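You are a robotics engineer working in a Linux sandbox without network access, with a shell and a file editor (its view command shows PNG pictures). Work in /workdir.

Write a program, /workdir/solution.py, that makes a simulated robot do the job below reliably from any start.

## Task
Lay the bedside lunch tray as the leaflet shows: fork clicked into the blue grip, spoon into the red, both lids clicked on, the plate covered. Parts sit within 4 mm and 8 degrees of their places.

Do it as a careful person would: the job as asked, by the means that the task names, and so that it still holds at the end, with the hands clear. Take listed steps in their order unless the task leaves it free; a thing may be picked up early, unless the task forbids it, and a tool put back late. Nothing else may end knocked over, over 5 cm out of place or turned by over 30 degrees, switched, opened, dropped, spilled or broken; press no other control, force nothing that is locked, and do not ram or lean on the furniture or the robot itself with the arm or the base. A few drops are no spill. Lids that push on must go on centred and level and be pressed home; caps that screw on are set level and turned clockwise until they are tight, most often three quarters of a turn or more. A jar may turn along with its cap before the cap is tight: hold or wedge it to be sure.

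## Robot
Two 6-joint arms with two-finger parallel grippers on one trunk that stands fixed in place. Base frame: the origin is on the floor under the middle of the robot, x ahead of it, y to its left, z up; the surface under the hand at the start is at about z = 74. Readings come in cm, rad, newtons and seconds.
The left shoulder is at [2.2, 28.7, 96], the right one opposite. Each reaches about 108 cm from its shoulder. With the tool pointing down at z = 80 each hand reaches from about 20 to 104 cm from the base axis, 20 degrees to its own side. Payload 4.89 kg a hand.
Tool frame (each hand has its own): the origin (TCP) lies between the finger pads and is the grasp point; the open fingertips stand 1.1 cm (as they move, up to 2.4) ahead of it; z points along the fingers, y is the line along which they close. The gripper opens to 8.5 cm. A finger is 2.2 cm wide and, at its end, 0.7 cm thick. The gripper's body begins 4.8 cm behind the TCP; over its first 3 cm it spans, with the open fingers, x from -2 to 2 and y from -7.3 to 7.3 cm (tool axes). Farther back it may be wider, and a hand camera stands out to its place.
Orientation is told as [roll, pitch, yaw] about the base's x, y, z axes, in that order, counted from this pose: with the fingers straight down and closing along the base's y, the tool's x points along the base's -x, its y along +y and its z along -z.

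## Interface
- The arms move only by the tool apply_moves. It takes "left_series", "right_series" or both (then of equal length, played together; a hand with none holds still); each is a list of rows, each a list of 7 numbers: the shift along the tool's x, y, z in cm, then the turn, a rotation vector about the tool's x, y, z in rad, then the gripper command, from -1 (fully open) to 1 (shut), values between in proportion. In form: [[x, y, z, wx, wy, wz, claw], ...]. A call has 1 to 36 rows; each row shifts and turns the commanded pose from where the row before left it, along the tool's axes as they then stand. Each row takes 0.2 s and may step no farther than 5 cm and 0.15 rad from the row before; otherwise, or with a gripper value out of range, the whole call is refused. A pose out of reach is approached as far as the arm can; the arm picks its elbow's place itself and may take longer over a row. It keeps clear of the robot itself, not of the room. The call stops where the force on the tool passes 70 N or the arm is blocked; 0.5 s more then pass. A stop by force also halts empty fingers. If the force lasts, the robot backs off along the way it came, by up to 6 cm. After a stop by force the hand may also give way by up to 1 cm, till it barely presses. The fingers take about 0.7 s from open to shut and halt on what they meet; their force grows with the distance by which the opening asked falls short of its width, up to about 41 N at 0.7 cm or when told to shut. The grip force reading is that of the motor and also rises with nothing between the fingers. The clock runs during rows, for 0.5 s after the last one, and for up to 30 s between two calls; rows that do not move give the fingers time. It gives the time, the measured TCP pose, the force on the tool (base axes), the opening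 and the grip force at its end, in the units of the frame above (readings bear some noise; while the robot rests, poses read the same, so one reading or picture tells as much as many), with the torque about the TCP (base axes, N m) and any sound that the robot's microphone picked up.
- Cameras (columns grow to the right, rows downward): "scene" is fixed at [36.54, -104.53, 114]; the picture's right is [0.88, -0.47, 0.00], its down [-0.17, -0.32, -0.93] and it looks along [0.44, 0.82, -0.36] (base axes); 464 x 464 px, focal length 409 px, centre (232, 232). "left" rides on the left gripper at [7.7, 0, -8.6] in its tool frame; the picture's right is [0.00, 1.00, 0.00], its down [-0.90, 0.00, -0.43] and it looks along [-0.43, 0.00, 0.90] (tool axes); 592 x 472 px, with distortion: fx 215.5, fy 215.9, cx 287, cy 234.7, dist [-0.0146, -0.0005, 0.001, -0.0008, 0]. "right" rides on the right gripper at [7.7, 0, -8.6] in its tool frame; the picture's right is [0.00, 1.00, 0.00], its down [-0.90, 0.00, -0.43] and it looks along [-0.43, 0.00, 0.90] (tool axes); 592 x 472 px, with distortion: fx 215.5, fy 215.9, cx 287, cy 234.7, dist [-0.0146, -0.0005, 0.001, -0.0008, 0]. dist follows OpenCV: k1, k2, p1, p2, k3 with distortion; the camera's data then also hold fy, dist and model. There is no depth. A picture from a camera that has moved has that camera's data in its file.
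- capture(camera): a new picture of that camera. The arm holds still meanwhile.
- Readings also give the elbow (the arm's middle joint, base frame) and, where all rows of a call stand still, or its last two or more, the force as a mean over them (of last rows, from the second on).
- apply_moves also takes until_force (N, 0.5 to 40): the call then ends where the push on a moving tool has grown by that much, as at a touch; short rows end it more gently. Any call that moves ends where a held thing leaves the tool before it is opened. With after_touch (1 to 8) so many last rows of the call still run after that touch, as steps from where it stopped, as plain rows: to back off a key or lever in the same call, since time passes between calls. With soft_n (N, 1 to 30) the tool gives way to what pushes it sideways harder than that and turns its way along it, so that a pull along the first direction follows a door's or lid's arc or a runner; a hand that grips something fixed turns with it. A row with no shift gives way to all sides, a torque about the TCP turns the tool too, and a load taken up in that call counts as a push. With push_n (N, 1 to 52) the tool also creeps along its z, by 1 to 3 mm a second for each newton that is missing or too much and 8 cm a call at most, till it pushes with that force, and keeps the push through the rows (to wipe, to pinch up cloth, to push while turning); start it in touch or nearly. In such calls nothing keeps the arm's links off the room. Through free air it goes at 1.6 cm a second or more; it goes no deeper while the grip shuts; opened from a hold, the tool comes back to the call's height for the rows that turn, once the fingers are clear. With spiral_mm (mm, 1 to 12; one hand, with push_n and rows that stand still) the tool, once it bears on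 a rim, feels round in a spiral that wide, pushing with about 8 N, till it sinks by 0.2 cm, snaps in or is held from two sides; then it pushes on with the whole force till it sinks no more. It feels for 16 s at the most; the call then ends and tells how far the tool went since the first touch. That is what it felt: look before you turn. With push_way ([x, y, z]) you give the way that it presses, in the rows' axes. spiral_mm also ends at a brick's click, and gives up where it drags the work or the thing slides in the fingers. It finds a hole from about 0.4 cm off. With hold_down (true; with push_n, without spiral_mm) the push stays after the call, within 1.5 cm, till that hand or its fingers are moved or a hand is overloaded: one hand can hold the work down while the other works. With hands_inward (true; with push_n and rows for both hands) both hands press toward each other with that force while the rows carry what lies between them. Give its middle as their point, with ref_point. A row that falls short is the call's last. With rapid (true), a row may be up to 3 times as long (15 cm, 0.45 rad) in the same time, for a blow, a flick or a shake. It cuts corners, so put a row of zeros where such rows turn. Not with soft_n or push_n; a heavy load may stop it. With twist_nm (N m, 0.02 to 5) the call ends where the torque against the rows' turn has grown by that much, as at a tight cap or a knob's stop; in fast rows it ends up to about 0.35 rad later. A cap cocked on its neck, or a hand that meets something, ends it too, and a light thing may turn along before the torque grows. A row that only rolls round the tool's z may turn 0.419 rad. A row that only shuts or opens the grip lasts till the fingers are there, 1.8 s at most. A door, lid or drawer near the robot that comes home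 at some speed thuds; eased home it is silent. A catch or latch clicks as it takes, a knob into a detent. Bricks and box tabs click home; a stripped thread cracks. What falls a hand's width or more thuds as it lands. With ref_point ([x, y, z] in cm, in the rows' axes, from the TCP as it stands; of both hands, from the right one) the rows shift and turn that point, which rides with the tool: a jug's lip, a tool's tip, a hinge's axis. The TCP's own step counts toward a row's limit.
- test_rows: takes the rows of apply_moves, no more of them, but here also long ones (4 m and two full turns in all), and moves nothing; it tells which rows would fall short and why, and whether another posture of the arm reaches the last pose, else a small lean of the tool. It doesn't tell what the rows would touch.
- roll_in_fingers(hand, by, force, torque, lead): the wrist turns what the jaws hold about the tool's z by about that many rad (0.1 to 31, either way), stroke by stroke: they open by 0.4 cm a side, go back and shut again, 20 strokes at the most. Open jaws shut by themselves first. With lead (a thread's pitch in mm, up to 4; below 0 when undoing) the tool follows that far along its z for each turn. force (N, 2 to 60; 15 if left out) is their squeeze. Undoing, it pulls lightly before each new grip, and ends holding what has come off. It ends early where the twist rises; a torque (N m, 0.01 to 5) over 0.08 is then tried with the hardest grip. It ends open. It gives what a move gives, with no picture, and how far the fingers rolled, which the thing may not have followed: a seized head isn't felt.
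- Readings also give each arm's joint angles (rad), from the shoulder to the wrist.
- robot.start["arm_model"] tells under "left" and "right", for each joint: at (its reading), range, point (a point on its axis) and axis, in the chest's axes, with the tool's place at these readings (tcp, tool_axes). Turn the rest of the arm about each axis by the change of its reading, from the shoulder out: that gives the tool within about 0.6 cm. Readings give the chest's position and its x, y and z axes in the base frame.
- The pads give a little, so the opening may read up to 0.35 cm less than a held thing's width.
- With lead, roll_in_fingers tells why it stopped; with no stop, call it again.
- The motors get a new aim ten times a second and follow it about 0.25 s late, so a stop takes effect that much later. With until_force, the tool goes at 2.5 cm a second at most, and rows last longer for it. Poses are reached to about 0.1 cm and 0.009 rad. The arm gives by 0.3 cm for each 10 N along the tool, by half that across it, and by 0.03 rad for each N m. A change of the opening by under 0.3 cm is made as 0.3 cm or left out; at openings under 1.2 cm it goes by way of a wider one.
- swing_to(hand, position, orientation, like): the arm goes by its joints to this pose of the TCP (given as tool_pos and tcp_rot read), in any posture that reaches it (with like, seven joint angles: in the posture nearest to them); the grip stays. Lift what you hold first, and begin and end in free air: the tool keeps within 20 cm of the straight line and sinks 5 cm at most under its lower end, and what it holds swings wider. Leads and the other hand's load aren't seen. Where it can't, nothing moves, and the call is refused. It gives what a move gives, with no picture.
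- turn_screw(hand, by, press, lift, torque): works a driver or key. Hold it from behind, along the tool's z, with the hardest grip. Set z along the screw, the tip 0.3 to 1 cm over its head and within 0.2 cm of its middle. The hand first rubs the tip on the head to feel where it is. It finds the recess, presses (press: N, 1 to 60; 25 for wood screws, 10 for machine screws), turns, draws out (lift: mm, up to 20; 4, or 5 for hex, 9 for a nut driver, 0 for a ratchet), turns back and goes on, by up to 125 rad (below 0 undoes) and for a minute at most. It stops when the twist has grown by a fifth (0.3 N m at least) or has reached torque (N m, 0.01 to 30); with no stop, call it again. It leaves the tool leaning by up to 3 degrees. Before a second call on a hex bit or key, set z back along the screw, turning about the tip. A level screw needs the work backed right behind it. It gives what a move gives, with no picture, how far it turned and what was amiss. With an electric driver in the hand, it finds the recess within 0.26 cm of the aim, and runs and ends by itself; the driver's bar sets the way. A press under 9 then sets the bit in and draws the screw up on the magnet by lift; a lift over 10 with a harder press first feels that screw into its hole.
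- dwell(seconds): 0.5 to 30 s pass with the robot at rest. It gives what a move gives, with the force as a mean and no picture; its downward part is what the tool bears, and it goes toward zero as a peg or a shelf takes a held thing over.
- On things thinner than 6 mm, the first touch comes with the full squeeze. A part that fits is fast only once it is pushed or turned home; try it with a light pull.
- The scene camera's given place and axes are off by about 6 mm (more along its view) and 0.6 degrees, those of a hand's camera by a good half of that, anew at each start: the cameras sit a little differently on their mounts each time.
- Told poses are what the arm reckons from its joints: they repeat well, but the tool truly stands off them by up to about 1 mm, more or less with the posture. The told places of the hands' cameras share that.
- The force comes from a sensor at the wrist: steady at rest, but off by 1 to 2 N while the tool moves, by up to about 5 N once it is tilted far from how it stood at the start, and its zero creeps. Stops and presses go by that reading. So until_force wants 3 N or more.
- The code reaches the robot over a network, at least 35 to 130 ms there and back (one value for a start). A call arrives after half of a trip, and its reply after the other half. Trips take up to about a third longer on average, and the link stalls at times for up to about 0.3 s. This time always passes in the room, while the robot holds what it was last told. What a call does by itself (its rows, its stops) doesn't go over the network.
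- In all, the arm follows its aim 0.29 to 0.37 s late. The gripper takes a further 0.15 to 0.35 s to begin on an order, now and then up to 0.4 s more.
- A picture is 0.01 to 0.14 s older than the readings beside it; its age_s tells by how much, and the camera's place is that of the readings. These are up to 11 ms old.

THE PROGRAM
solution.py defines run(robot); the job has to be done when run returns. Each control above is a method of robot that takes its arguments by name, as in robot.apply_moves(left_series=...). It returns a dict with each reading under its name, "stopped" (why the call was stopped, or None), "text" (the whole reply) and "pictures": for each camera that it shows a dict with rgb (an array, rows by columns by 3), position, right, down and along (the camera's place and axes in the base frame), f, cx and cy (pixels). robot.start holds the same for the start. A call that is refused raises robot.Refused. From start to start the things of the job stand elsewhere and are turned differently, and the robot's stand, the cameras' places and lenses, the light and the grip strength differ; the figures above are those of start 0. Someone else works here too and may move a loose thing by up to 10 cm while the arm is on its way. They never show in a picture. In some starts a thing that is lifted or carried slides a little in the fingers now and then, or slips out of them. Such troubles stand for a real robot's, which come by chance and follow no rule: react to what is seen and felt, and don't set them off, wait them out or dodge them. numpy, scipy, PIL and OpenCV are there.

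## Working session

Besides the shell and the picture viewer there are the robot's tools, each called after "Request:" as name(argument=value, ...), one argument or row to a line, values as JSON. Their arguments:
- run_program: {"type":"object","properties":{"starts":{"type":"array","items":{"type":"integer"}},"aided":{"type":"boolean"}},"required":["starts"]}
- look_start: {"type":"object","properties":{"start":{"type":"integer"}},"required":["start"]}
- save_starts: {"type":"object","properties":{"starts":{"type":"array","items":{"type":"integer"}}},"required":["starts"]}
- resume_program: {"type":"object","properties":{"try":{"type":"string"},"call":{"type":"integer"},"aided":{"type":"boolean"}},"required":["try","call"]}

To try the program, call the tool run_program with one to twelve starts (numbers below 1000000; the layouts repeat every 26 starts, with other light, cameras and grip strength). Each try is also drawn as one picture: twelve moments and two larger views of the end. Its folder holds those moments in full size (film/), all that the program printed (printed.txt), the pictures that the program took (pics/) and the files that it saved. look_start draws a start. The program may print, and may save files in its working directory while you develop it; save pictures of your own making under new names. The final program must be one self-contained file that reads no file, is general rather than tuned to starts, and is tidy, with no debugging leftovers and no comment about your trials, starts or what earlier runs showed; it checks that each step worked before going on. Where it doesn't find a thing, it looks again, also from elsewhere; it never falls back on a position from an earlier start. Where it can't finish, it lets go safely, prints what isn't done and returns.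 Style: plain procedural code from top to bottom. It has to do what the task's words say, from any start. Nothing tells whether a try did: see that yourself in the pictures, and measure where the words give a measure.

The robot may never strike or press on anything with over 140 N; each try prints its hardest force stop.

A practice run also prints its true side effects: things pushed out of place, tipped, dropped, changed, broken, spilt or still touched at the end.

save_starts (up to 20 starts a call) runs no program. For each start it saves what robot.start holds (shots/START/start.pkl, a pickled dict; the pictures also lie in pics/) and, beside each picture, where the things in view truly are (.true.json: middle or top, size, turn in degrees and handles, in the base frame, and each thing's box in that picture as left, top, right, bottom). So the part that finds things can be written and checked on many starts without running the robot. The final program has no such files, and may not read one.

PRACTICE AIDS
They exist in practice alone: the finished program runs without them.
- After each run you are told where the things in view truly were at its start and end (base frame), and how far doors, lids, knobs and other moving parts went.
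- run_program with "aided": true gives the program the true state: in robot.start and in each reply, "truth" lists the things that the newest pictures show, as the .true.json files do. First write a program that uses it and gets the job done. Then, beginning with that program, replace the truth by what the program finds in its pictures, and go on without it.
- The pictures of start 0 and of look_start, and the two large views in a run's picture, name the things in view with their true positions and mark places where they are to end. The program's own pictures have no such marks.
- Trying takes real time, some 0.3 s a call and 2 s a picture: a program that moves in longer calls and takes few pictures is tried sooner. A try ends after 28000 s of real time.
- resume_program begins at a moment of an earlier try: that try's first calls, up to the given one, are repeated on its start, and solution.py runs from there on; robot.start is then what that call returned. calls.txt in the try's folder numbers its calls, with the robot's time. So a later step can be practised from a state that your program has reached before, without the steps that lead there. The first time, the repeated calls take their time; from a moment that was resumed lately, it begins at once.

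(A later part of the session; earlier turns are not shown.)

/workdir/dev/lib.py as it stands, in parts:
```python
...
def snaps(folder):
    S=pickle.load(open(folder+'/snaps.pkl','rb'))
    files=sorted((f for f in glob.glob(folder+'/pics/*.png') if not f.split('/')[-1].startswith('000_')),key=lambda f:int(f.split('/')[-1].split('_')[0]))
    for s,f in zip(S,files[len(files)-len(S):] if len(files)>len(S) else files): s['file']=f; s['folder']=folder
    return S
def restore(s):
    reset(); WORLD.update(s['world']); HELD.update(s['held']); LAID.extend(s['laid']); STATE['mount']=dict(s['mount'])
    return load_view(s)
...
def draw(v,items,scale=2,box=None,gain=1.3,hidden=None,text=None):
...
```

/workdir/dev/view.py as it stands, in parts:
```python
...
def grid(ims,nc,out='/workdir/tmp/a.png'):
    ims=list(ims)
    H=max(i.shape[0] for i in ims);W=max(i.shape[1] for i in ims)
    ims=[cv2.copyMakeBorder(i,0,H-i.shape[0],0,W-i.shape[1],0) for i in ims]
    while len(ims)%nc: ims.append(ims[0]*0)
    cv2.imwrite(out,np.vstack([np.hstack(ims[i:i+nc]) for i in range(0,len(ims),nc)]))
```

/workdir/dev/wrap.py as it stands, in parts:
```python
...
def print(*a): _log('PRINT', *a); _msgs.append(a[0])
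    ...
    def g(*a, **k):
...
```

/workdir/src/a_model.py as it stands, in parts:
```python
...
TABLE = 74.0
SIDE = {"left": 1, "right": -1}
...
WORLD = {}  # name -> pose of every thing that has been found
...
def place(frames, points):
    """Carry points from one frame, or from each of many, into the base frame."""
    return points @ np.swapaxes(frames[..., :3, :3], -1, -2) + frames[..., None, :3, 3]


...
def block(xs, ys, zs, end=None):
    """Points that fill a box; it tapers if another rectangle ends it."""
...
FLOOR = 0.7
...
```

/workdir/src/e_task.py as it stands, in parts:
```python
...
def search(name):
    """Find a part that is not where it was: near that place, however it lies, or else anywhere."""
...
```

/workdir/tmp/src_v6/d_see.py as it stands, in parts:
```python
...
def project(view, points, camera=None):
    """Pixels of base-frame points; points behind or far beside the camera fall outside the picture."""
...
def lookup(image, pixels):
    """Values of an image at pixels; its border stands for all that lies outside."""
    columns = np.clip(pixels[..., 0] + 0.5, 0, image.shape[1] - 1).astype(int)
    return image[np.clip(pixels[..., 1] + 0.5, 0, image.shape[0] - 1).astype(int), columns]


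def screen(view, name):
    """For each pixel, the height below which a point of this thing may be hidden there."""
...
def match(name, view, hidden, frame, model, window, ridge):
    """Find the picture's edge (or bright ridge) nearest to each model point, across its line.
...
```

Request:
run_program(
  starts=[141,142,143,144,145,146,147,148],
  aided=true,
)

```text
start 141: the program ran to its end; ended at 2252 s after 952 calls; force stops 0; side effects: none; picture: runs/026_start141/film.png
truly, at the start (base frame, cm): bedside tray middle [75.7, 0.4, 75.5], turned -90.0 degrees; lipped plate middle [65.5, 34.6, 75.6], turned 106.0 degrees; pea soup bowl middle [86.8, -33.0, 76.3], turned -89.0 degrees; two-handled holder middle [77.1, -30.3, 76.5], turned -97.0 degrees; peach dessert pot middle [97.4, -22.3, 76.2], turned 21.0 degrees; tablet cup middle [97.7, -5.9, 75.5], turned 68.0 degrees; plate cover middle [93.1, 37.8, 76.8], turned 59.0 degrees; feeding beaker middle [76.9, -43.6, 78.6], turned -51.0 degrees; diet card middle [95.4, 8.7, 77.3], turned -76.0 degrees; weighted grip middle [70.9, 49.0, 79.0], turned 38.0 degrees; weighted grip middle [67.1, 54.6, 79.0], turned -165.0 degrees; short fork middle [62.6, -41.0, 75.8], turned -23.0 degrees; short spoon middle [67.3, -42.7, 75.5], turned -23.0 degrees; soup bowl lid middle [102.0, -43.5, 75.5], turned -6.0 degrees; spout lid middle [63.5, -27.6, 75.7], turned 176.0 degrees; cutlery rest middle [65.2, -41.3, 74.7], turned -113.0 degrees
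truly, at the end (base frame, cm): bedside tray middle [75.7, 0.5, 75.5], turned -90.0 degrees; lipped plate middle [65.5, 34.6, 75.6], turned 106.0 degrees; pea soup bowl middle [86.8, -33.0, 76.3], turned -89.0 degrees; two-handled holder middle [83.7, -12.0, 77.2], turned -91.0 degrees; peach dessert pot middle [85.5, -0.8, 76.9], turned -83.0 degrees; tablet cup middle [85.5, 6.7, 76.2], turned 98.0 degrees; plate cover middle [93.1, 37.8, 76.8], turned 59.0 degrees; feeding beaker middle [83.8, -11.9, 79.7], turned -19.0 degrees; diet card middle [85.7, 14.9, 77.2], turned 91.0 degrees; weighted grip middle [67.9, -1.4, 76.6], turned -90.0 degrees; weighted grip middle [68.1, -6.2, 76.6], turned -90.0 degrees; short fork middle [62.6, -41.0, 75.8], turned -23.0 degrees; short spoon middle [67.3, -42.7, 75.5], turned -23.0 degrees; soup bowl lid middle [102.0, -43.5, 75.5], turned -6.0 degrees; spout lid middle [76.3, -17.6, 77.1], turned -125.0 degrees; cutlery rest middle [65.2, -41.3, 74.7], turned -113.0 degrees
16 problems; not done: fork, spoon, plate, cover, bowl, bowl lid, spout lid cpu 342

start 142: the program ran to its end; ended at 1925 s after 821 calls; force stops 0; side effects: lt beaker on the floor; picture: runs/026_start142/film.png
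truly, at the start (base frame, cm): bedside tray middle [61.3, -6.6, 75.5], turned -92.0 degrees; lipped plate middle [56.0, 28.0, 75.6], turned -84.0 degrees; pea soup bowl middle [89.1, -30.8, 76.3], turned 91.0 degrees; two-handled holder middle [74.8, -34.9, 76.5], turned 92.0 degrees; peach dessert pot middle [83.3, -5.1, 76.2], turned 49.0 degrees; tablet cup middle [88.2, -42.3, 75.5], turned -13.0 degrees; plate cover middle [78.9, 25.4, 76.8], turned -96.0 degrees; feeding beaker middle [54.8, -33.5, 78.6], turned -116.0 degrees; diet card middle [83.8, 8.8, 77.3], turned -113.0 degrees; weighted grip middle [61.4, 41.3, 79.0], turned -47.0 degrees; weighted grip middle [59.9, 50.7, 79.0], turned -132.0 degrees; short fork middle [60.5, -49.0, 75.8], turned 0.0 degrees; short spoon middle [65.5, -48.7, 75.5], turned 0.0 degrees; soup bowl lid middle [75.3, -50.6, 75.5], turned -20.0 degrees; spout lid middle [64.3, -36.0, 75.7], turned 53.0 degrees; cutlery rest middle [63.0, -48.3, 74.7], turned -90.0 degrees
truly, at the end (base frame, cm): bedside tray middle [61.3, -6.6, 75.5], turned -92.0 degrees; lipped plate middle [56.0, 28.0, 75.6], turned -84.0 degrees; pea soup bowl middle [89.1, -30.8, 76.3], turned 91.0 degrees; two-handled holder middle [68.7, -19.3, 77.2], turned 88.0 degrees; peach dessert pot middle [71.1, -8.1, 76.9], turned 62.0 degrees; tablet cup middle [71.4, -0.7, 76.2], turned -17.0 degrees; plate cover middle [78.9, 25.4, 76.8], turned -96.0 degrees; feeding beaker middle [4.5, -26.5, 2.4], turned 87.0 degrees; diet card middle [71.8, 7.5, 77.2], turned 88.0 degrees; weighted grip middle [53.4, -8.1, 76.6], turned -92.0 degrees; weighted grip middle [53.1, -13.0, 76.6], turned 88.0 degrees; short fork middle [60.5, -49.0, 75.8], turned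 0.0 degrees; short spoon middle [65.5, -48.7, 75.5], turned 0.0 degrees; soup bowl lid middle [75.3, -50.6, 75.5], turned -20.0 degrees; spout lid middle [65.0, -36.5, 75.7], turned 59.0 degrees; cutlery rest middle [63.0, -48.3, 74.7], turned -90.0 degrees
18 problems; not done: fork, spoon, plate, cover, bowl, bowl lid, beaker, spout lid cpu 506

start 143: the program ran to its end; ended at 2307 s after 1056 calls; force stops 0; side effects: none; picture: runs/026_start143/film.png
truly, at the start (base frame, cm): bedside tray middle [68.5, -9.4, 75.5], turned -93.0 degrees; lipped plate middle [61.9, 23.4, 75.6], turned -78.0 degrees; pea soup bowl middle [82.5, -39.3, 76.3], turned -84.0 degrees; two-handled holder middle [88.3, -54.2, 76.5], turned 12.0 degrees; peach dessert pot middle [89.5, -9.5, 76.2], turned 69.0 degrees; tablet cup middle [92.7, -21.7, 75.5], turned -174.0 degrees; plate cover middle [89.2, 27.7, 76.8], turned -61.0 degrees; feeding beaker middle [71.5, -53.3, 78.6], turned -156.0 degrees; diet card middle [92.9, 6.7, 77.3], turned -70.0 degrees; weighted grip middle [79.7, 43.6, 79.0], turned -40.0 degrees; weighted grip middle [69.0, 43.5, 79.0], turned 133.0 degrees; short fork middle [55.5, -51.5, 75.8], turned -12.0 degrees; short spoon middle [60.5, -52.3, 75.5], turned -12.0 degrees; soup bowl lid middle [97.4, -41.2, 75.5], turned -123.0 degrees; spout lid middle [57.5, -37.1, 75.7], turned -106.0 degrees; cutlery rest middle [58.1, -51.3, 74.7], turned -102.0 degrees
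truly, at the end (base frame, cm): bedside tray middle [68.5, -9.3, 75.5], turned -93.0 degrees; lipped plate middle [61.9, 23.4, 75.6], turned -78.0 degrees; pea soup bowl middle [82.5, -39.3, 76.3], turned -84.0 degrees; two-handled holder middle [75.7, -22.1, 77.2], turned 87.0 degrees; peach dessert pot middle [78.3, -11.0, 76.9], turned 68.0 degrees; tablet cup middle [78.5, -3.6, 76.2], turned 136.0 degrees; plate cover middle [89.2, 27.7, 76.8], turned -61.0 degrees; feeding beaker middle [75.6, -22.1, 79.7], turned -127.0 degrees; diet card middle [79.2, 4.6, 77.2], turned -93.0 degrees; weighted grip middle [60.6, -10.8, 76.6], turned 87.0 degrees; weighted grip middle [60.4, -15.6, 76.6], turned -93.0 degrees; short fork middle [55.5, -51.5, 75.8], turned -12.0 degrees; short spoon middle [60.5, -52.3, 75.5], turned -12.0 degrees; soup bowl lid middle [97.4, -41.2, 75.5], turned -123.0 degrees; spout lid middle [75.6, -22.1, 85.0], turned -92.0 degrees; cutlery rest middle [58.1, -51.3, 74.7], turned -102.0 degrees
16 problems; not done: fork, spoon, plate, cover, bowl, bowl lid cpu 255

start 144: the program ran to its end; ended at 1867 s after 844 calls; force stops 0; side effects: none; picture: runs/026_start144/film.png
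truly, at the start (base frame, cm): bedside tray middle [62.7, 4.7, 75.5], turned 95.0 degrees; lipped plate middle [56.4, 38.9, 75.6], turned 170.0 degrees; pea soup bowl middle [68.2, -23.5, 76.3], turned -17.0 degrees; two-handled holder middle [85.9, -20.0, 76.5], turned -95.0 degrees; peach dessert pot middle [85.1, 1.0, 76.2], turned -164.0 degrees; tablet cup middle [87.4, -9.2, 75.5], turned -83.0 degrees; plate cover middle [86.2, 44.1, 76.8], turned 144.0 degrees; feeding beaker middle [67.4, -47.0, 78.6], turned -89.0 degrees; diet card middle [85.1, 12.7, 77.3], turned -82.0 degrees; weighted grip middle [56.5, 53.2, 79.0], turned -7.0 degrees; weighted grip middle [50.2, 52.0, 79.0], turned -67.0 degrees; short fork middle [50.7, -37.1, 75.8], turned -17.0 degrees; short spoon middle [55.5, -38.3, 75.5], turned -17.0 degrees; soup bowl lid middle [81.0, -37.1, 75.5], turned -162.0 degrees; spout lid middle [57.6, -21.7, 75.7], turned -94.0 degrees; cutlery rest middle [53.3, -37.1, 74.7], turned -107.0 degrees
truly, at the end (base frame, cm): bedside tray middle [62.7, 4.7, 75.5], turned 95.0 degrees; lipped plate middle [56.4, 38.9, 75.6], turned 170.0 degrees; pea soup bowl middle [68.2, -23.5, 76.3], turned -17.0 degrees; two-handled holder middle [53.7, 16.5, 77.2], turned -84.0 degrees; peach dessert pot middle [52.9, 5.1, 76.9], turned -164.0 degrees; tablet cup middle [53.5, -2.4, 76.2], turned -126.0 degrees; plate cover middle [86.2, 44.1, 76.8], turned 144.0 degrees; feeding beaker middle [53.7, 16.6, 79.7], turned -92.0 degrees; diet card middle [54.2, -10.7, 77.2], turned -84.0 degrees; weighted grip middle [70.2, 7.3, 76.6], turned 95.0 degrees; weighted grip middle [70.0, 12.0, 76.6], turned -84.0 degrees; short fork middle [50.7, -37.1, 75.8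], turned -17.0 degrees; short spoon middle [55.5, -38.3, 75.5], turned -17.0 degrees; soup bowl lid middle [81.0, -37.1, 75.5], turned -162.0 degrees; spout lid middle [53.7, 16.6, 85.0], turned 95.0 degrees; cutlery rest middle [53.3, -37.1, 74.7], turned -107.0 degrees
14 problems; not done: fork, spoon, plate, cover, bowl, bowl lid cpu 254

start 145: the program ran to its end; ended at 2378 s after 1034 calls; force stops 0; side effects: none; picture: runs/026_start145/film.png
truly, at the start (base frame, cm): bedside tray middle [80.6, -15.7, 75.5], turned -89.0 degrees; lipped plate middle [73.2, 17.0, 75.6], turned -101.0 degrees; pea soup bowl middle [103.6, -43.6, 76.3], turned 160.0 degrees; two-handled holder middle [82.8, -44.5, 76.5], turned -90.0 degrees; peach dessert pot middle [90.6, -42.9, 76.2], turned -79.0 degrees; tablet cup middle [101.5, -26.5, 75.5], turned -19.0 degrees; plate cover middle [93.7, 17.2, 76.8], turned -88.0 degrees; feeding beaker middle [78.7, -59.0, 78.6], turned 128.0 degrees; diet card middle [100.9, -6.1, 77.3], turned -53.0 degrees; weighted grip middle [72.3, 32.2, 79.0], turned 173.0 degrees; weighted grip middle [78.8, 33.8, 79.0], turned -2.0 degrees; short fork middle [66.4, -47.3, 75.8], turned -5.0 degrees; short spoon middle [71.4, -47.5, 75.5], turned -5.0 degrees; soup bowl lid middle [103.6, -57.1, 75.5], turned -154.0 degrees; spout lid middle [90.8, -64.8, 75.7], turned 32.0 degrees; cutlery rest middle [68.9, -46.8, 74.7], turned -95.0 degrees
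truly, at the end (base frame, cm): bedside tray middle [80.6, -15.7, 75.5], turned -89.0 degrees; lipped plate middle [101.6, 36.2, 75.6], turned 0.0 degrees; pea soup bowl middle [103.6, -43.6, 76.3], turned 160.0 degrees; two-handled holder middle [88.7, -28.0, 77.2], turned -89.0 degrees; peach dessert pot middle [90.5, -16.4, 77.2], turned -33.0 degrees; plate cover middle [93.7, 17.2, 76.8], turned -88.0 degrees; feeding beaker middle [88.7, -28.1, 79.7], turned 133.0 degrees; diet card middle [90.2, -1.0, 77.2], turned -89.0 degrees; weighted grip middle [72.8, -17.7, 76.6], turned 91.0 degrees; weighted grip middle [73.0, -22.5, 76.6], turned 92.0 degrees; short fork middle [66.4, -47.3, 75.8], turned -5.0 degrees; short spoon middle [71.4, -47.5, 75.5], turned -5.0 degrees; soup bowl lid middle [103.6, -57.1, 75.5], turned -154.0 degrees; spout lid middle [88.7, -28.1, 85.0], turned -87.0 degrees; cutlery rest middle [68.9, -46.8, 74.7], turned -95.0 degrees
18 problems; not done: fork, spoon, pot, plate, cover, bowl, bowl lid cpu 383

start 146: the program ran to its end; ended at 2115 s after 937 calls; force stops 0; side effects: none; picture: runs/026_start146/film.png
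truly, at the start (base frame, cm): bedside tray middle [72.7, 7.8, 75.5], turned -89.0 degrees; lipped plate middle [67.9, 41.6, 75.6], turned 79.0 degrees; pea soup bowl middle [79.9, -39.1, 76.3], turned 0.0 degrees; two-handled holder middle [79.2, -22.4, 76.5], turned -110.0 degrees; peach dessert pot middle [93.7, -10.5, 76.2], turned 46.0 degrees; tablet cup middle [95.0, 2.7, 75.5], turned -45.0 degrees; plate cover middle [89.5, 40.0, 76.8], turned -3.0 degrees; feeding beaker middle [92.4, -34.8, 78.6], turned 98.0 degrees; diet card middle [92.8, 13.5, 77.3], turned -63.0 degrees; weighted grip middle [78.6, 55.0, 79.0], turned -145.0 degrees; weighted grip middle [65.0, 59.4, 79.0], turned -160.0 degrees; short fork middle [62.3, -37.4, 75.8], turned -2.0 degrees; short spoon middle [67.3, -37.3, 75.5], turned -2.0 degrees; soup bowl lid middle [96.3, -24.1, 75.5], turned -121.0 degrees; spout lid middle [66.2, -18.2, 75.7], turned 25.0 degrees; cutlery rest middle [64.8, -36.8, 74.7], turned -92.0 degrees
truly, at the end (base frame, cm): bedside tray middle [72.8, 7.8, 75.5], turned -89.0 degrees; lipped plate middle [67.9, 41.6, 75.6], turned 79.0 degrees; pea soup bowl middle [79.9, -39.1, 76.3], turned 0.0 degrees; two-handled holder middle [80.8, -4.7, 77.2], turned -88.0 degrees; peach dessert pot middle [82.7, 6.7, 76.9], turned 48.0 degrees; tablet cup middle [82.6, 14.0, 76.2], turned -8.0 degrees; plate cover middle [87.8, 48.1, 76.8], turned -2.0 degrees; feeding beaker middle [80.9, -4.6, 79.7], turned 6.0 degrees; diet card middle [90.5, 25.9, 74.2], turned 148.0 degrees; weighted grip middle [65.0, 5.8, 76.6], turned -89.0 degrees; weighted grip middle [65.2, 1.1, 76.6], turned -89.0 degrees; short fork middle [62.3, -37.4, 75.8], turned -2.0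 degrees; short spoon middle [67.3, -37.3, 75.5], turned -2.0 degrees; soup bowl lid middle [96.3, -24.1, 75.5], turned -121.0 degrees; spout lid middle [80.9, -4.6, 85.0], turned -91.0 degrees; cutlery rest middle [64.8, -36.8, 74.7], turned -92.0 degrees
16 problems; not done: fork, spoon, card, plate, cover, bowl, bowl lid cpu 263

start 147: the program ran to its end; ended at 2560 s after 1028 calls; force stops 0; side effects: none; picture: runs/026_start147/film.png
truly, at the start (base frame, cm): bedside tray middle [65.7, 1.5, 75.5], turned -89.0 degrees; lipped plate middle [55.0, 31.7, 75.6], turned -89.0 degrees; pea soup bowl middle [87.1, -28.5, 76.3], turned -176.0 degrees; two-handled holder middle [69.2, -33.7, 76.5], turned -81.0 degrees; peach dessert pot middle [88.0, -7.2, 76.2], turned -92.0 degrees; tablet cup middle [85.6, 5.9, 75.5], turned 142.0 degrees; plate cover middle [82.8, 32.5, 76.8], turned -93.0 degrees; feeding beaker middle [54.0, -25.9, 78.6], turned 66.0 degrees; diet card middle [84.5, 15.7, 77.3], turned -75.0 degrees; weighted grip middle [59.5, 48.5, 79.0], turned -65.0 degrees; weighted grip middle [66.3, 45.8, 79.0], turned -108.0 degrees; short fork middle [49.1, -42.8, 75.8], turned -3.0 degrees; short spoon middle [54.1, -42.8, 75.5], turned -3.0 degrees; soup bowl lid middle [84.1, -44.1, 75.5], turned -88.0 degrees; spout lid middle [72.1, -50.1, 75.7], turned -20.0 degrees; cutlery rest middle [51.6, -42.2, 74.7], turned -93.0 degrees
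truly, at the end (base frame, cm): bedside tray middle [65.7, 1.5, 75.5], turned -89.0 degrees; lipped plate middle [55.0, 31.7, 75.6], turned -89.0 degrees; pea soup bowl middle [87.1, -28.5, 76.3], turned -176.0 degrees; two-handled holder middle [73.6, -10.8, 77.2], turned -86.0 degrees; peach dessert pot middle [75.5, 0.3, 76.9], turned -89.0 degrees; tablet cup middle [75.5, 7.8, 76.2], turned 170.0 degrees; plate cover middle [82.8, 32.5, 76.8], turned -93.0 degrees; feeding beaker middle [73.6, -10.7, 79.7], turned 87.0 degrees; diet card middle [75.5, 16.2, 76.1], turned 89.0 degrees; weighted grip middle [57.9, -0.3, 76.6], turned 91.0 degrees; weighted grip middle [58.1, -5.2, 76.6], turned -90.0 degrees; short fork middle [49.1, -42.8, 75.8], turned -3.0 degrees; short spoon middle [54.1, -42.8, 75.5], turned -3.0 degrees; soup bowl lid middle [84.1, -44.1, 75.5], turned -88.0 degrees; spout lid middle [79.9, -9.7, 75.4], turned 77.0 degrees; cutlery rest middle [51.6, -42.2, 74.7], turned -93.0 degrees
20 problems; not done: fork, spoon, card, plate, cover, bowl, bowl lid, spout lid cpu 427

start 148: the program ran to its end; ended at 3836 s after 1605 calls; force stops 0; side effects: lt spoon grip on the floor; picture: runs/026_start148/film.png
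truly, at the start (base frame, cm): bedside tray middle [69.5, 0.2, 75.5], turned -91.0 degrees; lipped plate middle [62.3, 31.7, 75.6], turned -82.0 degrees; pea soup bowl middle [90.6, -27.9, 76.3], turned -175.0 degrees; two-handled holder middle [76.0, -30.1, 76.5], turned 99.0 degrees; peach dessert pot middle [91.1, -3.0, 76.2], turned 172.0 degrees; tablet cup middle [89.1, -13.8, 75.5], turned 15.0 degrees; plate cover middle [87.9, 39.9, 76.8], turned 145.0 degrees; feeding beaker middle [72.8, -47.5, 78.6], turned -139.0 degrees; diet card middle [88.7, 7.7, 77.3], turned -87.0 degrees; weighted grip middle [61.5, 47.6, 79.0], turned -145.0 degrees; weighted grip middle [55.3, 55.1, 79.0], turned -61.0 degrees; short fork middle [55.2, -37.9, 75.8], turned -20.0 degrees; short spoon middle [60.0, -39.4, 75.5], turned -20.0 degrees; soup bowl lid middle [87.2, -44.7, 75.5], turned -156.0 degrees; spout lid middle [65.2, -27.0, 75.7], turned -2.0 degrees; cutlery rest middle [57.8, -38.1, 74.7], turned -110.0 degrees
truly, at the end (base frame, cm): bedside tray middle [69.5, 0.2, 75.5], turned -91.0 degrees; lipped plate middle [62.3, 31.6, 75.6], turned -82.0 degrees; pea soup bowl middle [90.6, -27.9, 76.3], turned -175.0 degrees; two-handled holder middle [77.0, -12.4, 77.2], turned 89.0 degrees; peach dessert pot middle [89.5, 1.5, 76.4], turned 148.0 degrees; tablet cup middle [79.5, 6.2, 76.2], turned 37.0 degrees; plate cover middle [87.9, 39.9, 76.8], turned 145.0 degrees; feeding beaker middle [72.9, -45.0, 78.6], turned -154.0 degrees; diet card middle [79.8, 14.5, 77.2], turned -92.0 degrees; weighted grip middle [61.6, -1.5, 76.6], turned -91.0 degrees; weighted grip middle [35.8, 10.7, 1.4], turned 93.0 degrees; short fork middle [55.2, -37.9,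 75.8], turned -20.0 degrees; short spoon middle [60.0, -39.4, 75.5], turned -20.0 degrees; soup bowl lid middle [87.2, -44.7, 75.5], turned -156.0 degrees; spout lid middle [65.2, -27.0, 75.7], turned -2.0 degrees; cutlery rest middle [57.8, -38.1, 74.7], turned -110.0 degrees
35 problems; not done: red grip, fork, spoon, pot, plate, cover, bowl, bowl lid, beaker, spout lid cpu 593
```

```bash
cd /workdir; cat > dev/t_sum.py <<'E'
import glob,re,sys
for d in sorted(sum((glob.glob('/workdir/runs/'+a) for a in sys.argv[1:]),[])):
    out=[]; last=None
    for l in open(d+'/log.txt'):
        if not re.match(r' *[\d.]+ ',l): continue
        t=l.split()[0].split('.')[0]
        if 'INJECT' in l: out.append('*'+('drag' if 'drag' in l else 'flip' if 'flip' in l else ''))
        m=re.search(r'PRINT \d+ s: (.*)',l)
        if m: out.append('%s:%s;'%(t,m.group(1).replace('the ','').replace(' from fingers','').replace('could not be grasped','NOGRASP').replace('is not where it was','moved').replace('does not go into its place','NOGO').replace('is not quite in its place','notquite').replace('has turned in fingers','turned')))
        m=re.search(r'= search .* \[(.*)\] tilt (\d+)/(\d+)',l)
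        if m:
            e=max(abs(float(x)) for x in m.group(1).split()); out.append('[%s%s]'%(m.group(3),' ERR %.1f/%s'%(e,m.group(2)) if e>.4 or abs(int(m.group(2))-int(m.group(3)))>8 else ''))
    print(d.split('/')[-1][4:],' '.join(out),'\n')
E
python dev/t_sum.py '026_*'
```

```text
start141 [0] [0] * 232:blue grip fell; [0] [0] [0] * 535:pot fell; [85] * 663:cup fell; [0] * 801:card fell; [80] * 876:card fell; [98] * 1016:card fell; [80] * 1224:beaker fell; [90] *flip 1400:flipped; [109] *drag 1489:dragged; [151] 1616:spout lid moved; [0] * 1722:spout lid fell; [17 ERR 2.2/167] 1816:no hand can take spout lid to its place; [17 ERR 2.2/166] 1914:no hand can take spout lid to its place; [17 ERR 2.1/166] 2025:spout lid NOGRASP; [16 ERR 2.2/167] 2122:no hand can take spout lid to its place; [16 ERR 2.2/167] 2220:no hand can take spout lid to its place; 

start142 * 189:red grip fell; [87] *drag 290:dragged; [86] * 433:pot fell; [24] * 565:cup fell; [0] 641:cup moved; [0] * 763:card fell; [68] *drag 850:dragged; [68] * 950:card fell; [68] * 1047:card fell; [66] * 1221:beaker fell; [91 ERR 96.7/77] *drag 1338:no hand can reach beaker; [91 ERR 89.5/94] 1455:no hand can reach beaker; [91 ERR 89.1/106] 1546:right fingertips feel nothing; [91 ERR 90.3/98] 1608:no hand can reach beaker; [91 ERR 91.4/102] 1680:no hand can reach beaker; [91 ERR 91.5/106] 1751:no hand can reach beaker; [91 ERR 91.8/107] 1821:no hand can reach beaker; [91 ERR 91.2/87] 1889:no hand can reach beaker; 

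start143 * 191:red grip fell; [90] 311:red grip fell; [90] 422:red grip fell; [90] 663:red grip NOGO; 671:no free way for left hand; [90] * 875:cup fell; [83] * 1068:card fell; [0] * 1161:card fell; [66] 1257:card NOGRASP; [66] 1359:card NOGRASP; [66] * 1462:card fell; [93] 1596:card notquite; [8] * 1790:beaker fell; [0] *flip 1940:spout lid fell; [151] 2058:spout lid moved; [0] * 2148:spout lid fell; [0] 

start144 * 137:blue grip fell; [90] *drag 227:dragged; [90] 403:pot moved; [0] * 498:pot fell; [0] * 640:cup fell; [0] * 775:card fell; [83] 875:card NOGRASP; [83] 964:card NOGRASP; [83] * 1060:card fell; [86] * 1165:card fell; [90] * 1358:beaker fell; [10] *flip 1515:spout lid moved; [152] 1637:spout lid moved; [0] * 1728:spout lid fell; [0] 

start145 * 168:red grip fell; [100] * 377:cup fell; [45 ERR 0.6/146] 459:cup is hemmed in; [28 ERR 0.7/136] 538:right fingertips feel nothing; [0] * 612:cup fell; [40] * 741:card fell; [62] *drag 806:dragged; [66] * 920:card fell; [90] * 1105:card fell; [90] * 1304:beaker fell; [0] *flip 1463:spout lid moved; [109] *drag 1543:dragged; [151] 1651:spout lid moved; [0] * 1746:spout lid fell; [151] 1909:spout lid is hemmed in; [151] 2011:right fingertips feel nothing; [152] 2111:right fingertips feel nothing; [152] 2219:spout lid moved; [0] 

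start146 * 135:blue grip fell; [0] * 272:red grip fell; [67] * 462:cup fell; [0] * 582:card fell; [75] * 678:card fell; [66] 770:card NOGRASP; [66] 868:card NOGRASP; [66] 962:card NOGRASP; [66] 1060:card NOGRASP; [66] 1157:no free way for left hand; [107] * 1300:card fell; [97] 1426:card NOGRASP; * 1494:beaker fell; [106 ERR 15.3/90] *drag 1575:dragged; [105] *flip 1819:spout lid moved; [109] *drag 1910:dragged; [109] 

start147 * 134:blue grip fell; [90] *drag 226:dragged; [90] * 368:red grip fell; [90] *drag 471:dragged; [90] 569:red grip fell; [90] * 805:cup fell; [0] * 936:card fell; [88] * 1033:card fell; [89] * 1136:card fell; [90] * 1317:beaker fell; [90] *drag 1415:dragged; [90] *flip 1599:spout lid moved; [151] 1724:spout lid moved; [0] * 1824:spout lid fell; [141] 1946:spout lid is hemmed in; [141] 2062:spout lid is hemmed in; [141] 2180:spout lid is hemmed in; [141] 2296:spout lid is hemmed in; [141] 2411:spout lid is hemmed in; [141] 2529:spout lid is hemmed in; 

start148 [0] [0] * 296:blue grip fell; [0] * 455:red grip fell; 534:red grip is not found; 588:red grip is not found; 643:red grip is not found; 699:red grip is not found; 754:red grip is not found; 811:red grip is not found; 866:red grip is not found; 920:red grip is not found; * 974:pot fell; [85] *drag 1113:dragged; [85] 1278:no hand can take pot to its place; 1371:pot is not found; 1436:pot is not found; 1501:pot is not found; 1570:pot is not found; 1632:pot is not found; 1695:pot is not found; * 1750:cup fell; [83] *drag 1842:dragged; [83] * 1932:cup fell; [0] 2066:card NOGRASP; [0] 2142:card NOGRASP; [0] 2217:card NOGRASP; [0] * 2319:card fell; [0] 2567:tray moved; [0] 2722:tray moved; [0] 2878:tray moved; [0] 3028:tray moved; [0] 3177:tray moved; [0] 3325:tray moved; [0] 3478:tray moved; [0]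 3634:tray moved; [0] 3792:tray moved; 
```

```bash
cd /workdir; L(){ awk -v a=$2 -v b=$3 '{t=$1+0; if(t>=a&&t<=b)print}' runs/$1/log.txt | cut -c1-175; }; L 026_start148 2030 2067 | grep -vE "= (find|fit)"; echo; L 026_start148 2500 2570 | grep -vE "^ *[0-9.]+ +\.[0-9]+ " 
```

```text
2031.7    = take  -> (left, <79.37 6.14 74.70|9 0 0>)  
2031.7    .856 l 4  [81.26  2.86 80.64] F [-0.2 -0.2 -0.7] w 3.88 g 18.3   
2033.3      photo 857 left recheck_load:
2033.3    = recheck_load (left) -> v857 ERR cup [-0.1  -0.   -0.08] tilt 1/1 yaw 9/37.0 
2033.3    > put (left, <79.37 6.14 74.70|9 0 0>, 0.50)
2033.3      .858 l 4  [79.45  6.12 80.16] F [-0.2 -0.3  0. ] w 3.88 g 18.1   
2035.3        photo 859 left recheck_load:
2035.3      = recheck_load (left) -> v859 ERR cup [-0.13 -0.02 -0.06] tilt 1/0 yaw 9/37.0 
2035.3      .860 l 2  [79.45  6.1  79.11] F [ 0.2  0.2 -0.1] w 3.88 g 18.2   
2036.8      .861 l 9 until=3 [79.48  6.08 78.09] F [ 0.1 -0.2  0.8] w 3.88 g 17.6  the force on the tool changed by as much as w 
2038.9      .862 l 2  [79.48  6.08 78.09] F [0.3 0.  0.1] w 4.64 g 0.0   
2040.3      .863 l 5  [79.56  6.03 81.89] F [-0.2 -0.2 -0.4] w 4.64 g 0.0   
2042.1      .864 l 2  [79.59  6.02 81.84] F [ 0.2 -0.5  0. ] w 5.83 g 0.1   
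2043.8      .865 l 3  [79.59  6.02 85.62] F [ 0.   0.2 -0.7] w 5.83 g 0.0   
2045.2    photo 866 left carry:cup
2045.2    = recheck (cup) -> 0.06 ERR cup [-0.07 -0.04  0.01] tilt 0/0 yaw 9/37.0 
2045.2    = misplaced (cup) -> 0.14  
2045.2  > lay (card, 0)
2045.2    .867 l 21  [ 46.    50.   102.96] F [ 0.3 -0.9 -0.4] w 5.83 g 0.1   
2050.6    = misplaced (card) -> 24.82  
2050.6    > make_way (card)
2050.6      = plan (card) -> (left, <-0.00 -0.10 4.06|-90 10 -180>, 7.60, 0.00 ..)  
2050.6    > take (card, f)
2050.6      = plan (card) -> (left, <-0.00 -0.10 4.06|-90 10 -180>, 7.60, 0.00 ..)  
2050.6      .868 l 14  [ 77.37  10.93 101.04] F [-0.5 -0.6  0. ] w 5.83 g 0.0   
2054.8      photo 869 left look_at:
2054.8      .870 l 2  [ 77.38  10.97 101.04] F [-0.4 -0.6  0. ] w 7.64 g 0.0   
2056.7      .871 l 6  [87.84  7.61 86.23] F [-0.1 -0.7  0.4] w 7.64 g 0.0   
2058.7      photo 872 left take:card
2058.7      = recheck (card) -> 0.06 ERR card [-0.1  -0.12  0.  ] tilt 0/0 yaw -87/-87.0 
2058.7      .873 l 2  [88.06  7.49 84.81] F [ 0.3 -0.3  0.3] w 7.64 g 0.0   
2060.3      .874 l 2  [87.98  7.58 84.84] F [-0.3 -0.6  0.3] w 7.64 g 0.1   
2061.5      photo 875 left take:card
2061.5      = recheck (card) -> 0.03 ERR card [-0.1  -0.14  0.  ] tilt 0/0 yaw -87/-87.0 
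2061.5      .876 l 11 until=4 [88.44  7.59 79.68] F [-0.7  0.4  0.7] w 7.64 g 0.1  the force on the tool changed by as much as w 
2065.1      .877 l 5  [87.76  7.57 87.18] F [-0.4 -0.5 -0.2] w 7.64 g 0.0   
2066.9    ! take RuntimeError('the card could not be grasped')
2066.9  ! lay RuntimeError('the card could not be grasped')
2066.9  PRINT 2067 s: the card could not be grasped
2066.9  > lay (card, 1)
2066.9    > search (card)
2066.9      .878 l 2  [87.75  7.56 87.18] F [-0.4 -0.6  0.1] w 8.51 g 0.0   

2501.5    photo 1084 right carry:holder
2501.5      = fit (holder) -> (<77.00 -12.47 74.70|89 0 0>, 0.76)  
2501.5      = find (holder) -> (<77.00 -12.47 74.70|89 0 0>, 0.76)  
2501.5    = recheck (holder) -> 0.06 ERR holder [-0.   -0.07  0.  ] tilt 0/0 yaw 89/89.0 
2501.5    = misplaced (holder) -> 0.11  
2501.5  > lay (beaker, 0)
2505.7    = misplaced (beaker) -> 78.39  
2505.7    > make_way (beaker)
2505.7      = plan (beaker) -> (right, <0.00 0.00 8.19|90 0 180>, 6.80, 0.00 ..)  
2505.7    > take (beaker, f)
2505.7      = plan (beaker) -> (right, <0.00 0.00 8.19|90 0 180>, 6.80, 0.00 ..)  
2510.9      photo 1087 right look_at:
2510.9        = fit (bowl) -> (<90.53 -27.92 74.00|0 0 0>, 0.78)  
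2510.9        = fit (tray) -> (<69.42 0.17 74.00|-91 0 0>, 0.15)  
2510.9      = gone (tray) -> True  
2510.9        = fit (holder) -> (<76.86 -12.45 74.70|90 0 0>, 0.73)  
2510.9        = fit (spout lid) -> (<65.16 -27.02 74.00|-1 0 0>, 0.70)  
2510.9        = fit (blue grip) -> (<56.61 -1.44 76.60|-91 70 -90>, 0.81)  
2510.9        = fit (spoon) -> (<59.98 -39.25 75.40|160 0 0>, 0.68)  
2510.9      > inspect ()
2518.3        photo 1090 left look_at:
2521.8        photo 1092 left look_at:
2527.4        photo 1094 left look_at:
2535.0        photo 1096 left look_at:
2535.0        = fit (tray) -> (<69.44 0.15 74.00|-91 0 0>, 0.66)  
2535.0        = fit (blue grip) -> (<56.61 -1.40 76.60|-91 70 -90>, 0.86)  
2535.0        = fit (blue grip) -> (<56.61 -1.41 76.53|-90 69 -89>, 0.87)  
2535.0        = misplaced (blue grip) -> 0.07  
2535.0        = fit (cup) -> (<79.43 6.13 74.70|9 0 0>, 0.81)  
2535.0        = fit (cup) -> (<79.48 6.14 74.70|8 -1 -0>, 0.81)  
2535.0        = misplaced (cup) -> 0.14  
2535.0        = fit (card) -> (<79.72 14.45 74.70|-92 0 0>, 0.76)  
2535.0        = fit (card) -> (<79.76 14.48 74.68|-91 1 0>, 0.76)  
2535.0        = misplaced (card) -> 0.08  
2535.0        = fit (holder) -> (<76.90 -12.44 74.70|89 0 0>, 0.67)  
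2535.0        = fit (holder) -> (<76.92 -12.41 74.62|89 -1 0>, 0.70)  
2535.0        = misplaced (holder) -> 0.23  
2535.0      = inspect  -> None ERR tray [-0.06 -0.05 -0.05] tilt 0/0 yaw -91/-91.0 
2535.0      = plan (beaker) -> (right, <-0.07 -0.08 8.18|-130 10 -180>, 6.80, 0.00 ..)  
2546.2      photo 1100 right take:beaker
2546.2        = fit (beaker) -> (<72.84 -47.50 74.00|0 0 0>, 0.81)  
2546.2        = find (beaker) -> (<72.84 -47.50 74.00|0 0 0>, 0.81)  
2546.2      = recheck (beaker) -> 0.02 ERR beaker [ 0.04 -0.    0.  ] tilt 0/0 yaw 0/-139.0 
2550.2      photo 1104 right take:beaker
2550.2        = fit (beaker) -> (<72.83 -47.50 74.00|0 0 0>, 0.80)  
2550.2        = find (beaker) -> (<72.83 -47.50 74.00|0 0 0>, 0.80)  
2550.2      = recheck (beaker) -> 0.01 ERR beaker [0.03 0.   0.  ] tilt 0/0 yaw 0/-139.0 
2550.2        = fit (spout lid) -> (<65.22 -27.20 74.00|-4 0 0>, 0.64)  
2550.2        = fit (spoon) -> (<60.06 -39.22 75.40|160 0 0>, 0.55)  
2550.2        = fit (fork) -> (<55.31 -37.63 75.40|161 0 0>, 0.42)  
2560.1    = take  -> (right, <76.90 -12.44 75.10|-1 0 0>)  
2561.7      photo 1111 right recheck_load:
2561.7      = fit (beaker) -> (<72.79 -47.47 76.47|-0 -0 -0>, 0.76)  
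2561.7      = fit (beaker) -> (<72.81 -47.46 76.44|-1 -0 -0>, 0.77)  
2561.7      = fit (beaker) -> (<72.81 -47.45 76.44|-0 0 -0>, 0.77)  
2561.7    = recheck_load (right) -> v1111 ERR beaker [-0.01 -0.05 -0.03] tilt 0/0 yaw -0/-139.0 
2561.7    > put (right, <76.90 -12.44 75.10|-1 0 0>, 4.60)
2567.1        photo 1113 right recheck_load:
2567.1        = fit (beaker) -> (<76.84 -12.45 81.22|-1 -0 -0>, 0.77)  
2567.1        = fit (beaker) -> (<76.86 -12.43 81.18|-2 -0 -0>, 0.78)  
2567.1        = fit (beaker) -> (<76.86 -12.43 81.17|-1 -0 -0>, 0.78)  
2567.1      = recheck_load (right) -> v1113 ERR beaker [0.02 0.05 0.02] tilt 0/0 yaw -1/-139.0 
2567.1        = fit (tray) -> (<69.56 0.21 74.00|-91 0 0>, 0.13)  
2567.1      = gone (tray) -> True  
2567.1    ! put RuntimeError('the tray is not where it was')
2567.1  ! lay RuntimeError('the tray is not where it was')
2567.1  PRINT 2567 s: the tray is not where it was
2567.1  > lay (beaker, 1)
2567.1    > put_back (right)
```

```bash
cd /workdir/dev; python - <<'E'
from lib import *
S={s['id']:s for s in snaps('../runs/026_start148')}
ims=[]
for i,n in ((1113,'tray'),(1087,'tray'),(875,'card')):
    v=restore(S[i]); ims.append(draw(v,[(n,WORLD[n])],1,gain=1.0,text=str(i)))
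print([(t['name'],t['centre'],t['tilt']) for t in S[875]['truth'] if 'pot' in t['name'] or 'card' in t['name']])
grid(ims,3)
E
```

```text
[('peach dessert pot', [89.5, 1.5, 76.4], 85), ('diet card', [88.7, 7.7, 77.3], 0), ('card stand', [88.7, 7.7, 75.0], 0)]
```

View /workdir/tmp/a.png

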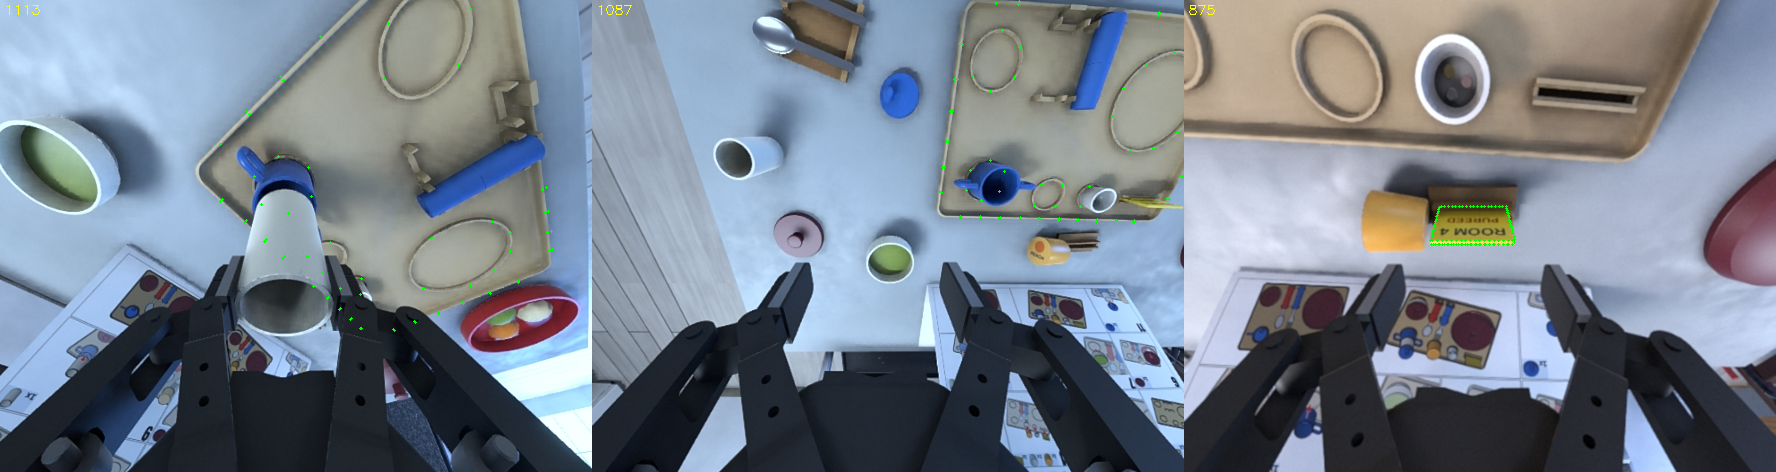

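```bash
cd /workdir/dev; cat > t_cast.py <<'E'
from lib import *
pts=np.array([(u,v,FLOOR) for u in range(-17,18,2) for v in range(-11,12,2)],float)
R=[]
for d in sorted(glob.glob('../runs/02[1-9]*')):
    if not os.path.exists(d+'/snaps.pkl'): continue
    S=snaps(d); row=[]
    for h in SIDE:
        ss=[s for s in S if s['hand']==h and 'tray' in s['world'] and 'survey' in s['tag'] and 'file' in s][-4:]
        C=[];T=[];F=[]
        for s in ss:
            v=restore(s); P=place(WORLD['tray'],pts); U=project(v,P); free=lookup(screen(v,'tray'),U)<P[:,2]
            C.append(np.median(lookup(v['rgb'],U)[free],0))
            Q=place(WORLD['tray'],np.array([(u,vv,0) for u in range(-24,25,2) for vv in (-16,17)],float)); U=project(v,Q); free=lookup(screen(v,'tray'),U)<Q[:,2]
            T.append(np.median(lookup(v['rgb'],U)[free],0))
        if not C: continue
        c=np.median(C,0); t=np.median(T,0); hsv=cv2.cvtColor(np.float32(c/255)[None,None],cv2.COLOR_RGB2HSV)[0,0]
        R.append((d[8:],h,*hsv,c[0]/c[1],c[2]/c[1],t[0]/t[1],t[2]/t[1],np.std([x[2]/x[0] for x in C])))
R.sort(key=lambda r:r[3])
for r in R[:9]+R[len(R)//2:len(R)//2+2]+R[-6:]: print('%s %s h%.0f s%.2f v%.2f tray r/g %.2f b/g %.2f table %.2f %.2f sd %.3f'%r)
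A=np.array([r[2:] for r in R]); print(len(A),np.percentile(A,(0,5,50,95,100),axis=0))
E
python t_cast.py
```

```text
026_start148 right h71 s0.09 v0.66 tray r/g 0.99 b/g 0.91 table 0.83 1.20 sd 0.005
026_start148 left h32 s0.22 v0.72 tray r/g 1.11 b/g 0.87 table 0.94 1.12 sd 0.006
024_start125 right h38 s0.24 v0.65 tray r/g 1.10 b/g 0.83 table 1.04 0.83 sd 0.009
025_start138 left h36 s0.24 v0.70 tray r/g 1.11 b/g 0.84 table 0.97 1.00 sd 0.008
026_start141 left h33 s0.25 v0.70 tray r/g 1.12 b/g 0.85 table 1.01 1.08 sd 0.008
026_start146 left h39 s0.26 v0.56 tray r/g 1.10 b/g 0.81 table 0.98 1.02 sd 0.008
022_start119 right h38 s0.26 v0.65 tray r/g 1.11 b/g 0.82 table 0.97 1.07 sd 0.009
024_start129 left h35 s0.26 v0.59 tray r/g 1.12 b/g 0.83 table 0.98 1.03 sd 0.010
025_start137 right h41 s0.27 v0.72 tray r/g 1.09 b/g 0.80 table 0.94 1.03 sd 0.004
024_start131 left h32 s0.32 v0.56 tray r/g 1.17 b/g 0.80 table 1.00 1.05 sd 0.009
025_start133 right h33 s0.32 v0.50 tray r/g 1.17 b/g 0.80 table 1.02 1.00 sd 0.005
024_start128 right h30 s0.40 v0.64 tray r/g 1.25 b/g 0.75 table 1.06 1.01 sd 0.003
022_start121 left h32 s0.40 v0.60 tray r/g 1.24 b/g 0.74 table 1.04 0.98 sd 0.010
026_start145 right h32 s0.41 v0.63 tray r/g 1.24 b/g 0.73 table 1.06 0.96 sd 0.005
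022_start114 left h28 s0.42 v0.56 tray r/g 1.29 b/g 0.74 table 1.09 1.00 sd 0.008
024_start132 right h32 s0.44 v0.64 tray r/g 1.26 b/g 0.71 table 1.06 0.97 sd 0.007
026_start145 left h29 s0.45 v0.67 tray r/g 1.30 b/g 0.72 table 1.12 0.94 sd 0.000
90 [[28.033  0.085  0.489  0.985  0.708  0.828  0.828  0.   ]
 [28.787  0.251  0.531  1.107  0.74   0.95   0.945  0.003]
 [32.961  0.317  0.64   1.166  0.796  1.012  1.022  0.007]
 [38.239  0.4    0.732  1.244  0.839  1.089  1.079  0.011]
 [70.526  0.448  0.798  1.303  0.915  1.12   1.203  0.015]]
```

```bash
cd /workdir/dev; cat > t_cast2.py <<'E'
from lib import *
pts=np.array([(u,v,FLOOR) for u in range(-17,18,2) for v in range(-11,12,2)],float)
R=[]
for d in sorted(glob.glob('../runs/02[1-9]*')):
    if not os.path.exists(d+'/snaps.pkl'): continue
    S=snaps(d); row=[]
    for h in SIDE:
        ss=[s for s in S if s['hand']==h and 'tray' in s['world'] and 'survey' in s['tag'] and 'file' in s][-4:]
        C=[];G=[]
        for s in ss:
            v=restore(s); P=place(WORLD['tray'],pts); U=project(v,P); free=lookup(screen(v,'tray'),U)<P[:,2]
            C.append(np.median(lookup(v['rgb'],U)[free],0))
        for s in [s for s in S if s['hand']==h and 'file' in s][:12]:
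            im=cv2.imread(s['file'])[:,:,::-1]; G.append(im[410:465,240:340].reshape(-1,3).mean(0))
        if not C: continue
        c=np.median(C,0); G=np.array(G); g=G.mean(0)
        R.append((d[8:],h,c[0]/c[1],c[2]/c[1],g[0]/g[1],g[2]/g[1],g[1],(G[:,0]/G[:,1]).std(),(G[:,2]/G[:,1]).std()))
A=np.array([r[2:] for r in R]); print(np.percentile(A,(0,5,50,95,100),axis=0))
print(np.corrcoef(A[:,0],A[:,2])[0,1],np.corrcoef(A[:,1],A[:,3])[0,1])
print(np.percentile(np.c_[A[:,0]/A[:,2],A[:,1]/A[:,3]],(0,5,50,95,100),axis=0))
E
python t_cast2.py
```

```text
[[ 0.985  0.708  0.822  1.045 18.977  0.025  0.038]
 [ 1.107  0.74   0.893  1.085 20.427  0.039  0.072]
 [ 1.166  0.796  0.97   1.169 25.783  0.073  0.103]
 [ 1.244  0.839  1.108  1.254 38.815  0.175  0.186]
 [ 1.303  0.915  1.13   1.267 45.82   0.279  0.218]]
0.7432486233256849 0.5355298606177952
[[1.06  0.615]
 [1.109 0.632]
 [1.196 0.676]
 [1.277 0.716]
 [1.282 0.735]]
```

```bash
cd /workdir/dev; sed -i 's/G.append(im\[410:465,240:340\].reshape(-1,3).mean(0))/q=im[400:470,200:380].reshape(-1,3).astype(float); l=q.sum(1); G.append(q[(l>np.percentile(l,15))\&(l<np.percentile(l,65))].mean(0))/' t_cast2.py; python t_cast2.py
```

```text
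[[ 0.985  0.708  0.821  1.049 18.235  0.031  0.049]
 [ 1.107  0.74   0.893  1.083 19.904  0.046  0.069]
 [ 1.166  0.796  0.979  1.168 24.73   0.073  0.1  ]
 [ 1.244  0.839  1.112  1.255 36.207  0.154  0.178]
 [ 1.303  0.915  1.138  1.275 43.575  0.254  0.199]]
0.7498733792722257 0.5619821510543082
[[1.059 0.614]
 [1.104 0.631]
 [1.189 0.676]
 [1.268 0.717]
 [1.277 0.735]]
```

```bash
cd /workdir/dev; cat > t_cast3.py <<'E'
from lib import *
pts=np.array([(u,v,FLOOR) for u in range(-17,18,2) for v in range(-11,12,2)],float)
G=block((48,95),(-30,22),(TABLE+.7,TABLE+.7))[::2]
R=[]
for d in sorted(glob.glob('../runs/02[1-9]*')):
    if not os.path.exists(d+'/snaps.pkl'): continue
    S=snaps(d); row=[]
    for h in SIDE:
        ss=[s for s in S if s['hand']==h and 'tray' in s['world'] and 'survey' in s['tag'] and 'file' in s][-4:]
        C=[];Q=[]
        for s in ss:
            v=restore(s); P=place(WORLD['tray'],pts); U=project(v,P); free=lookup(screen(v,'tray'),U)<P[:,2]
            C.append(np.median(lookup(v['rgb'],U)[free],0))
        if not C: continue
        for s in [s for s in S if s['hand']==h and 'file' in s][:4]:
            v=restore(s); U=project(v,G); free=lookup(screen(v,'tray'),U)<G[:,2]
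            Q.append(lookup(cv2.GaussianBlur(v['rgb'].astype(np.float32),(0,0),1),U)[free])
        Q=np.concatenate(Q); Q=Q[np.argsort(Q[:,0]/(Q[:,2]+1))]
        c=np.median(C,0); r=[]
        for a,b in ((.6,.8),(.7,.85),(.75,.9)):
            q=Q[int(a*len(Q)):int(b*len(Q))]; q=np.median(q/q[:,1:2],0); r+=[q[0]/(c[0]/c[1]),q[2]/(c[2]/c[1])]
        R.append(r)
A=np.array(R); print(np.percentile(A,(0,5,50,95,100),axis=0))
E
python t_cast3.py; python - <<'E'
from lib import *
S={s['id']:s for s in snaps('../runs/026_start148')}
print([(i,S[i]['hand'],S[i]['tag'][:30]) for i in S if 'search:pot' in S[i]['tag']][:24])
E
```

```text
[[0.979 0.996 0.987 0.985 0.994 0.976]
 [0.986 1.007 0.991 0.995 0.996 0.984]
 [0.995 1.02  1.001 1.008 1.006 0.999]
 [1.004 1.033 1.012 1.02  1.021 1.013]
 [1.013 1.045 1.02  1.029 1.028 1.018]]
[(434, 'right', 'look_at:/look_round:/search:po'), (436, 'right', 'look_at:/look_round:/search:po'), (438, 'right', 'look_at:/look_round:/search:po'), (440, 'right', 'look_at:/look_round:/search:po'), (443, 'left', 'overview:/search:pot/lay:pot/a'), (445, 'left', 'overview:/search:pot/lay:pot/a'), (447, 'left', 'overview:/search:pot/lay:pot/a'), (449, 'left', 'overview:/search:pot/lay:pot/a'), (452, 'right', 'overview:/search:pot/lay:pot/a'), (454, 'right', 'overview:/search:pot/lay:pot/a'), (456, 'right', 'overview:/search:pot/lay:pot/a'), (458, 'right', 'overview:/search:pot/lay:pot/a'), (461, 'right', 'look_at:/look_round:/search:po'), (463, 'right', 'look_at:/look_round:/search:po'), (465, 'right', 'look_at:/look_round:/search:po'), (467, 'right', 'look_at:/look_round:/search:po'), (487, 'right', 'look_at:/look_round:/search:po'), (489, 'right', 'look_at:/look_round:/search:po'), (491, 'right', 'look_at:/look_round:/search:po'), (493, 'right', 'look_at:/look_round:/search:po'),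 (495, 'right', 'look_at:/look_round:/search:po'), (497, 'right', 'look_at:/look_round:/search:po'), (499, 'right', 'look_at:/look_round:/search:po'), (501, 'right', 'look_at:/look_round:/search:po')]
```

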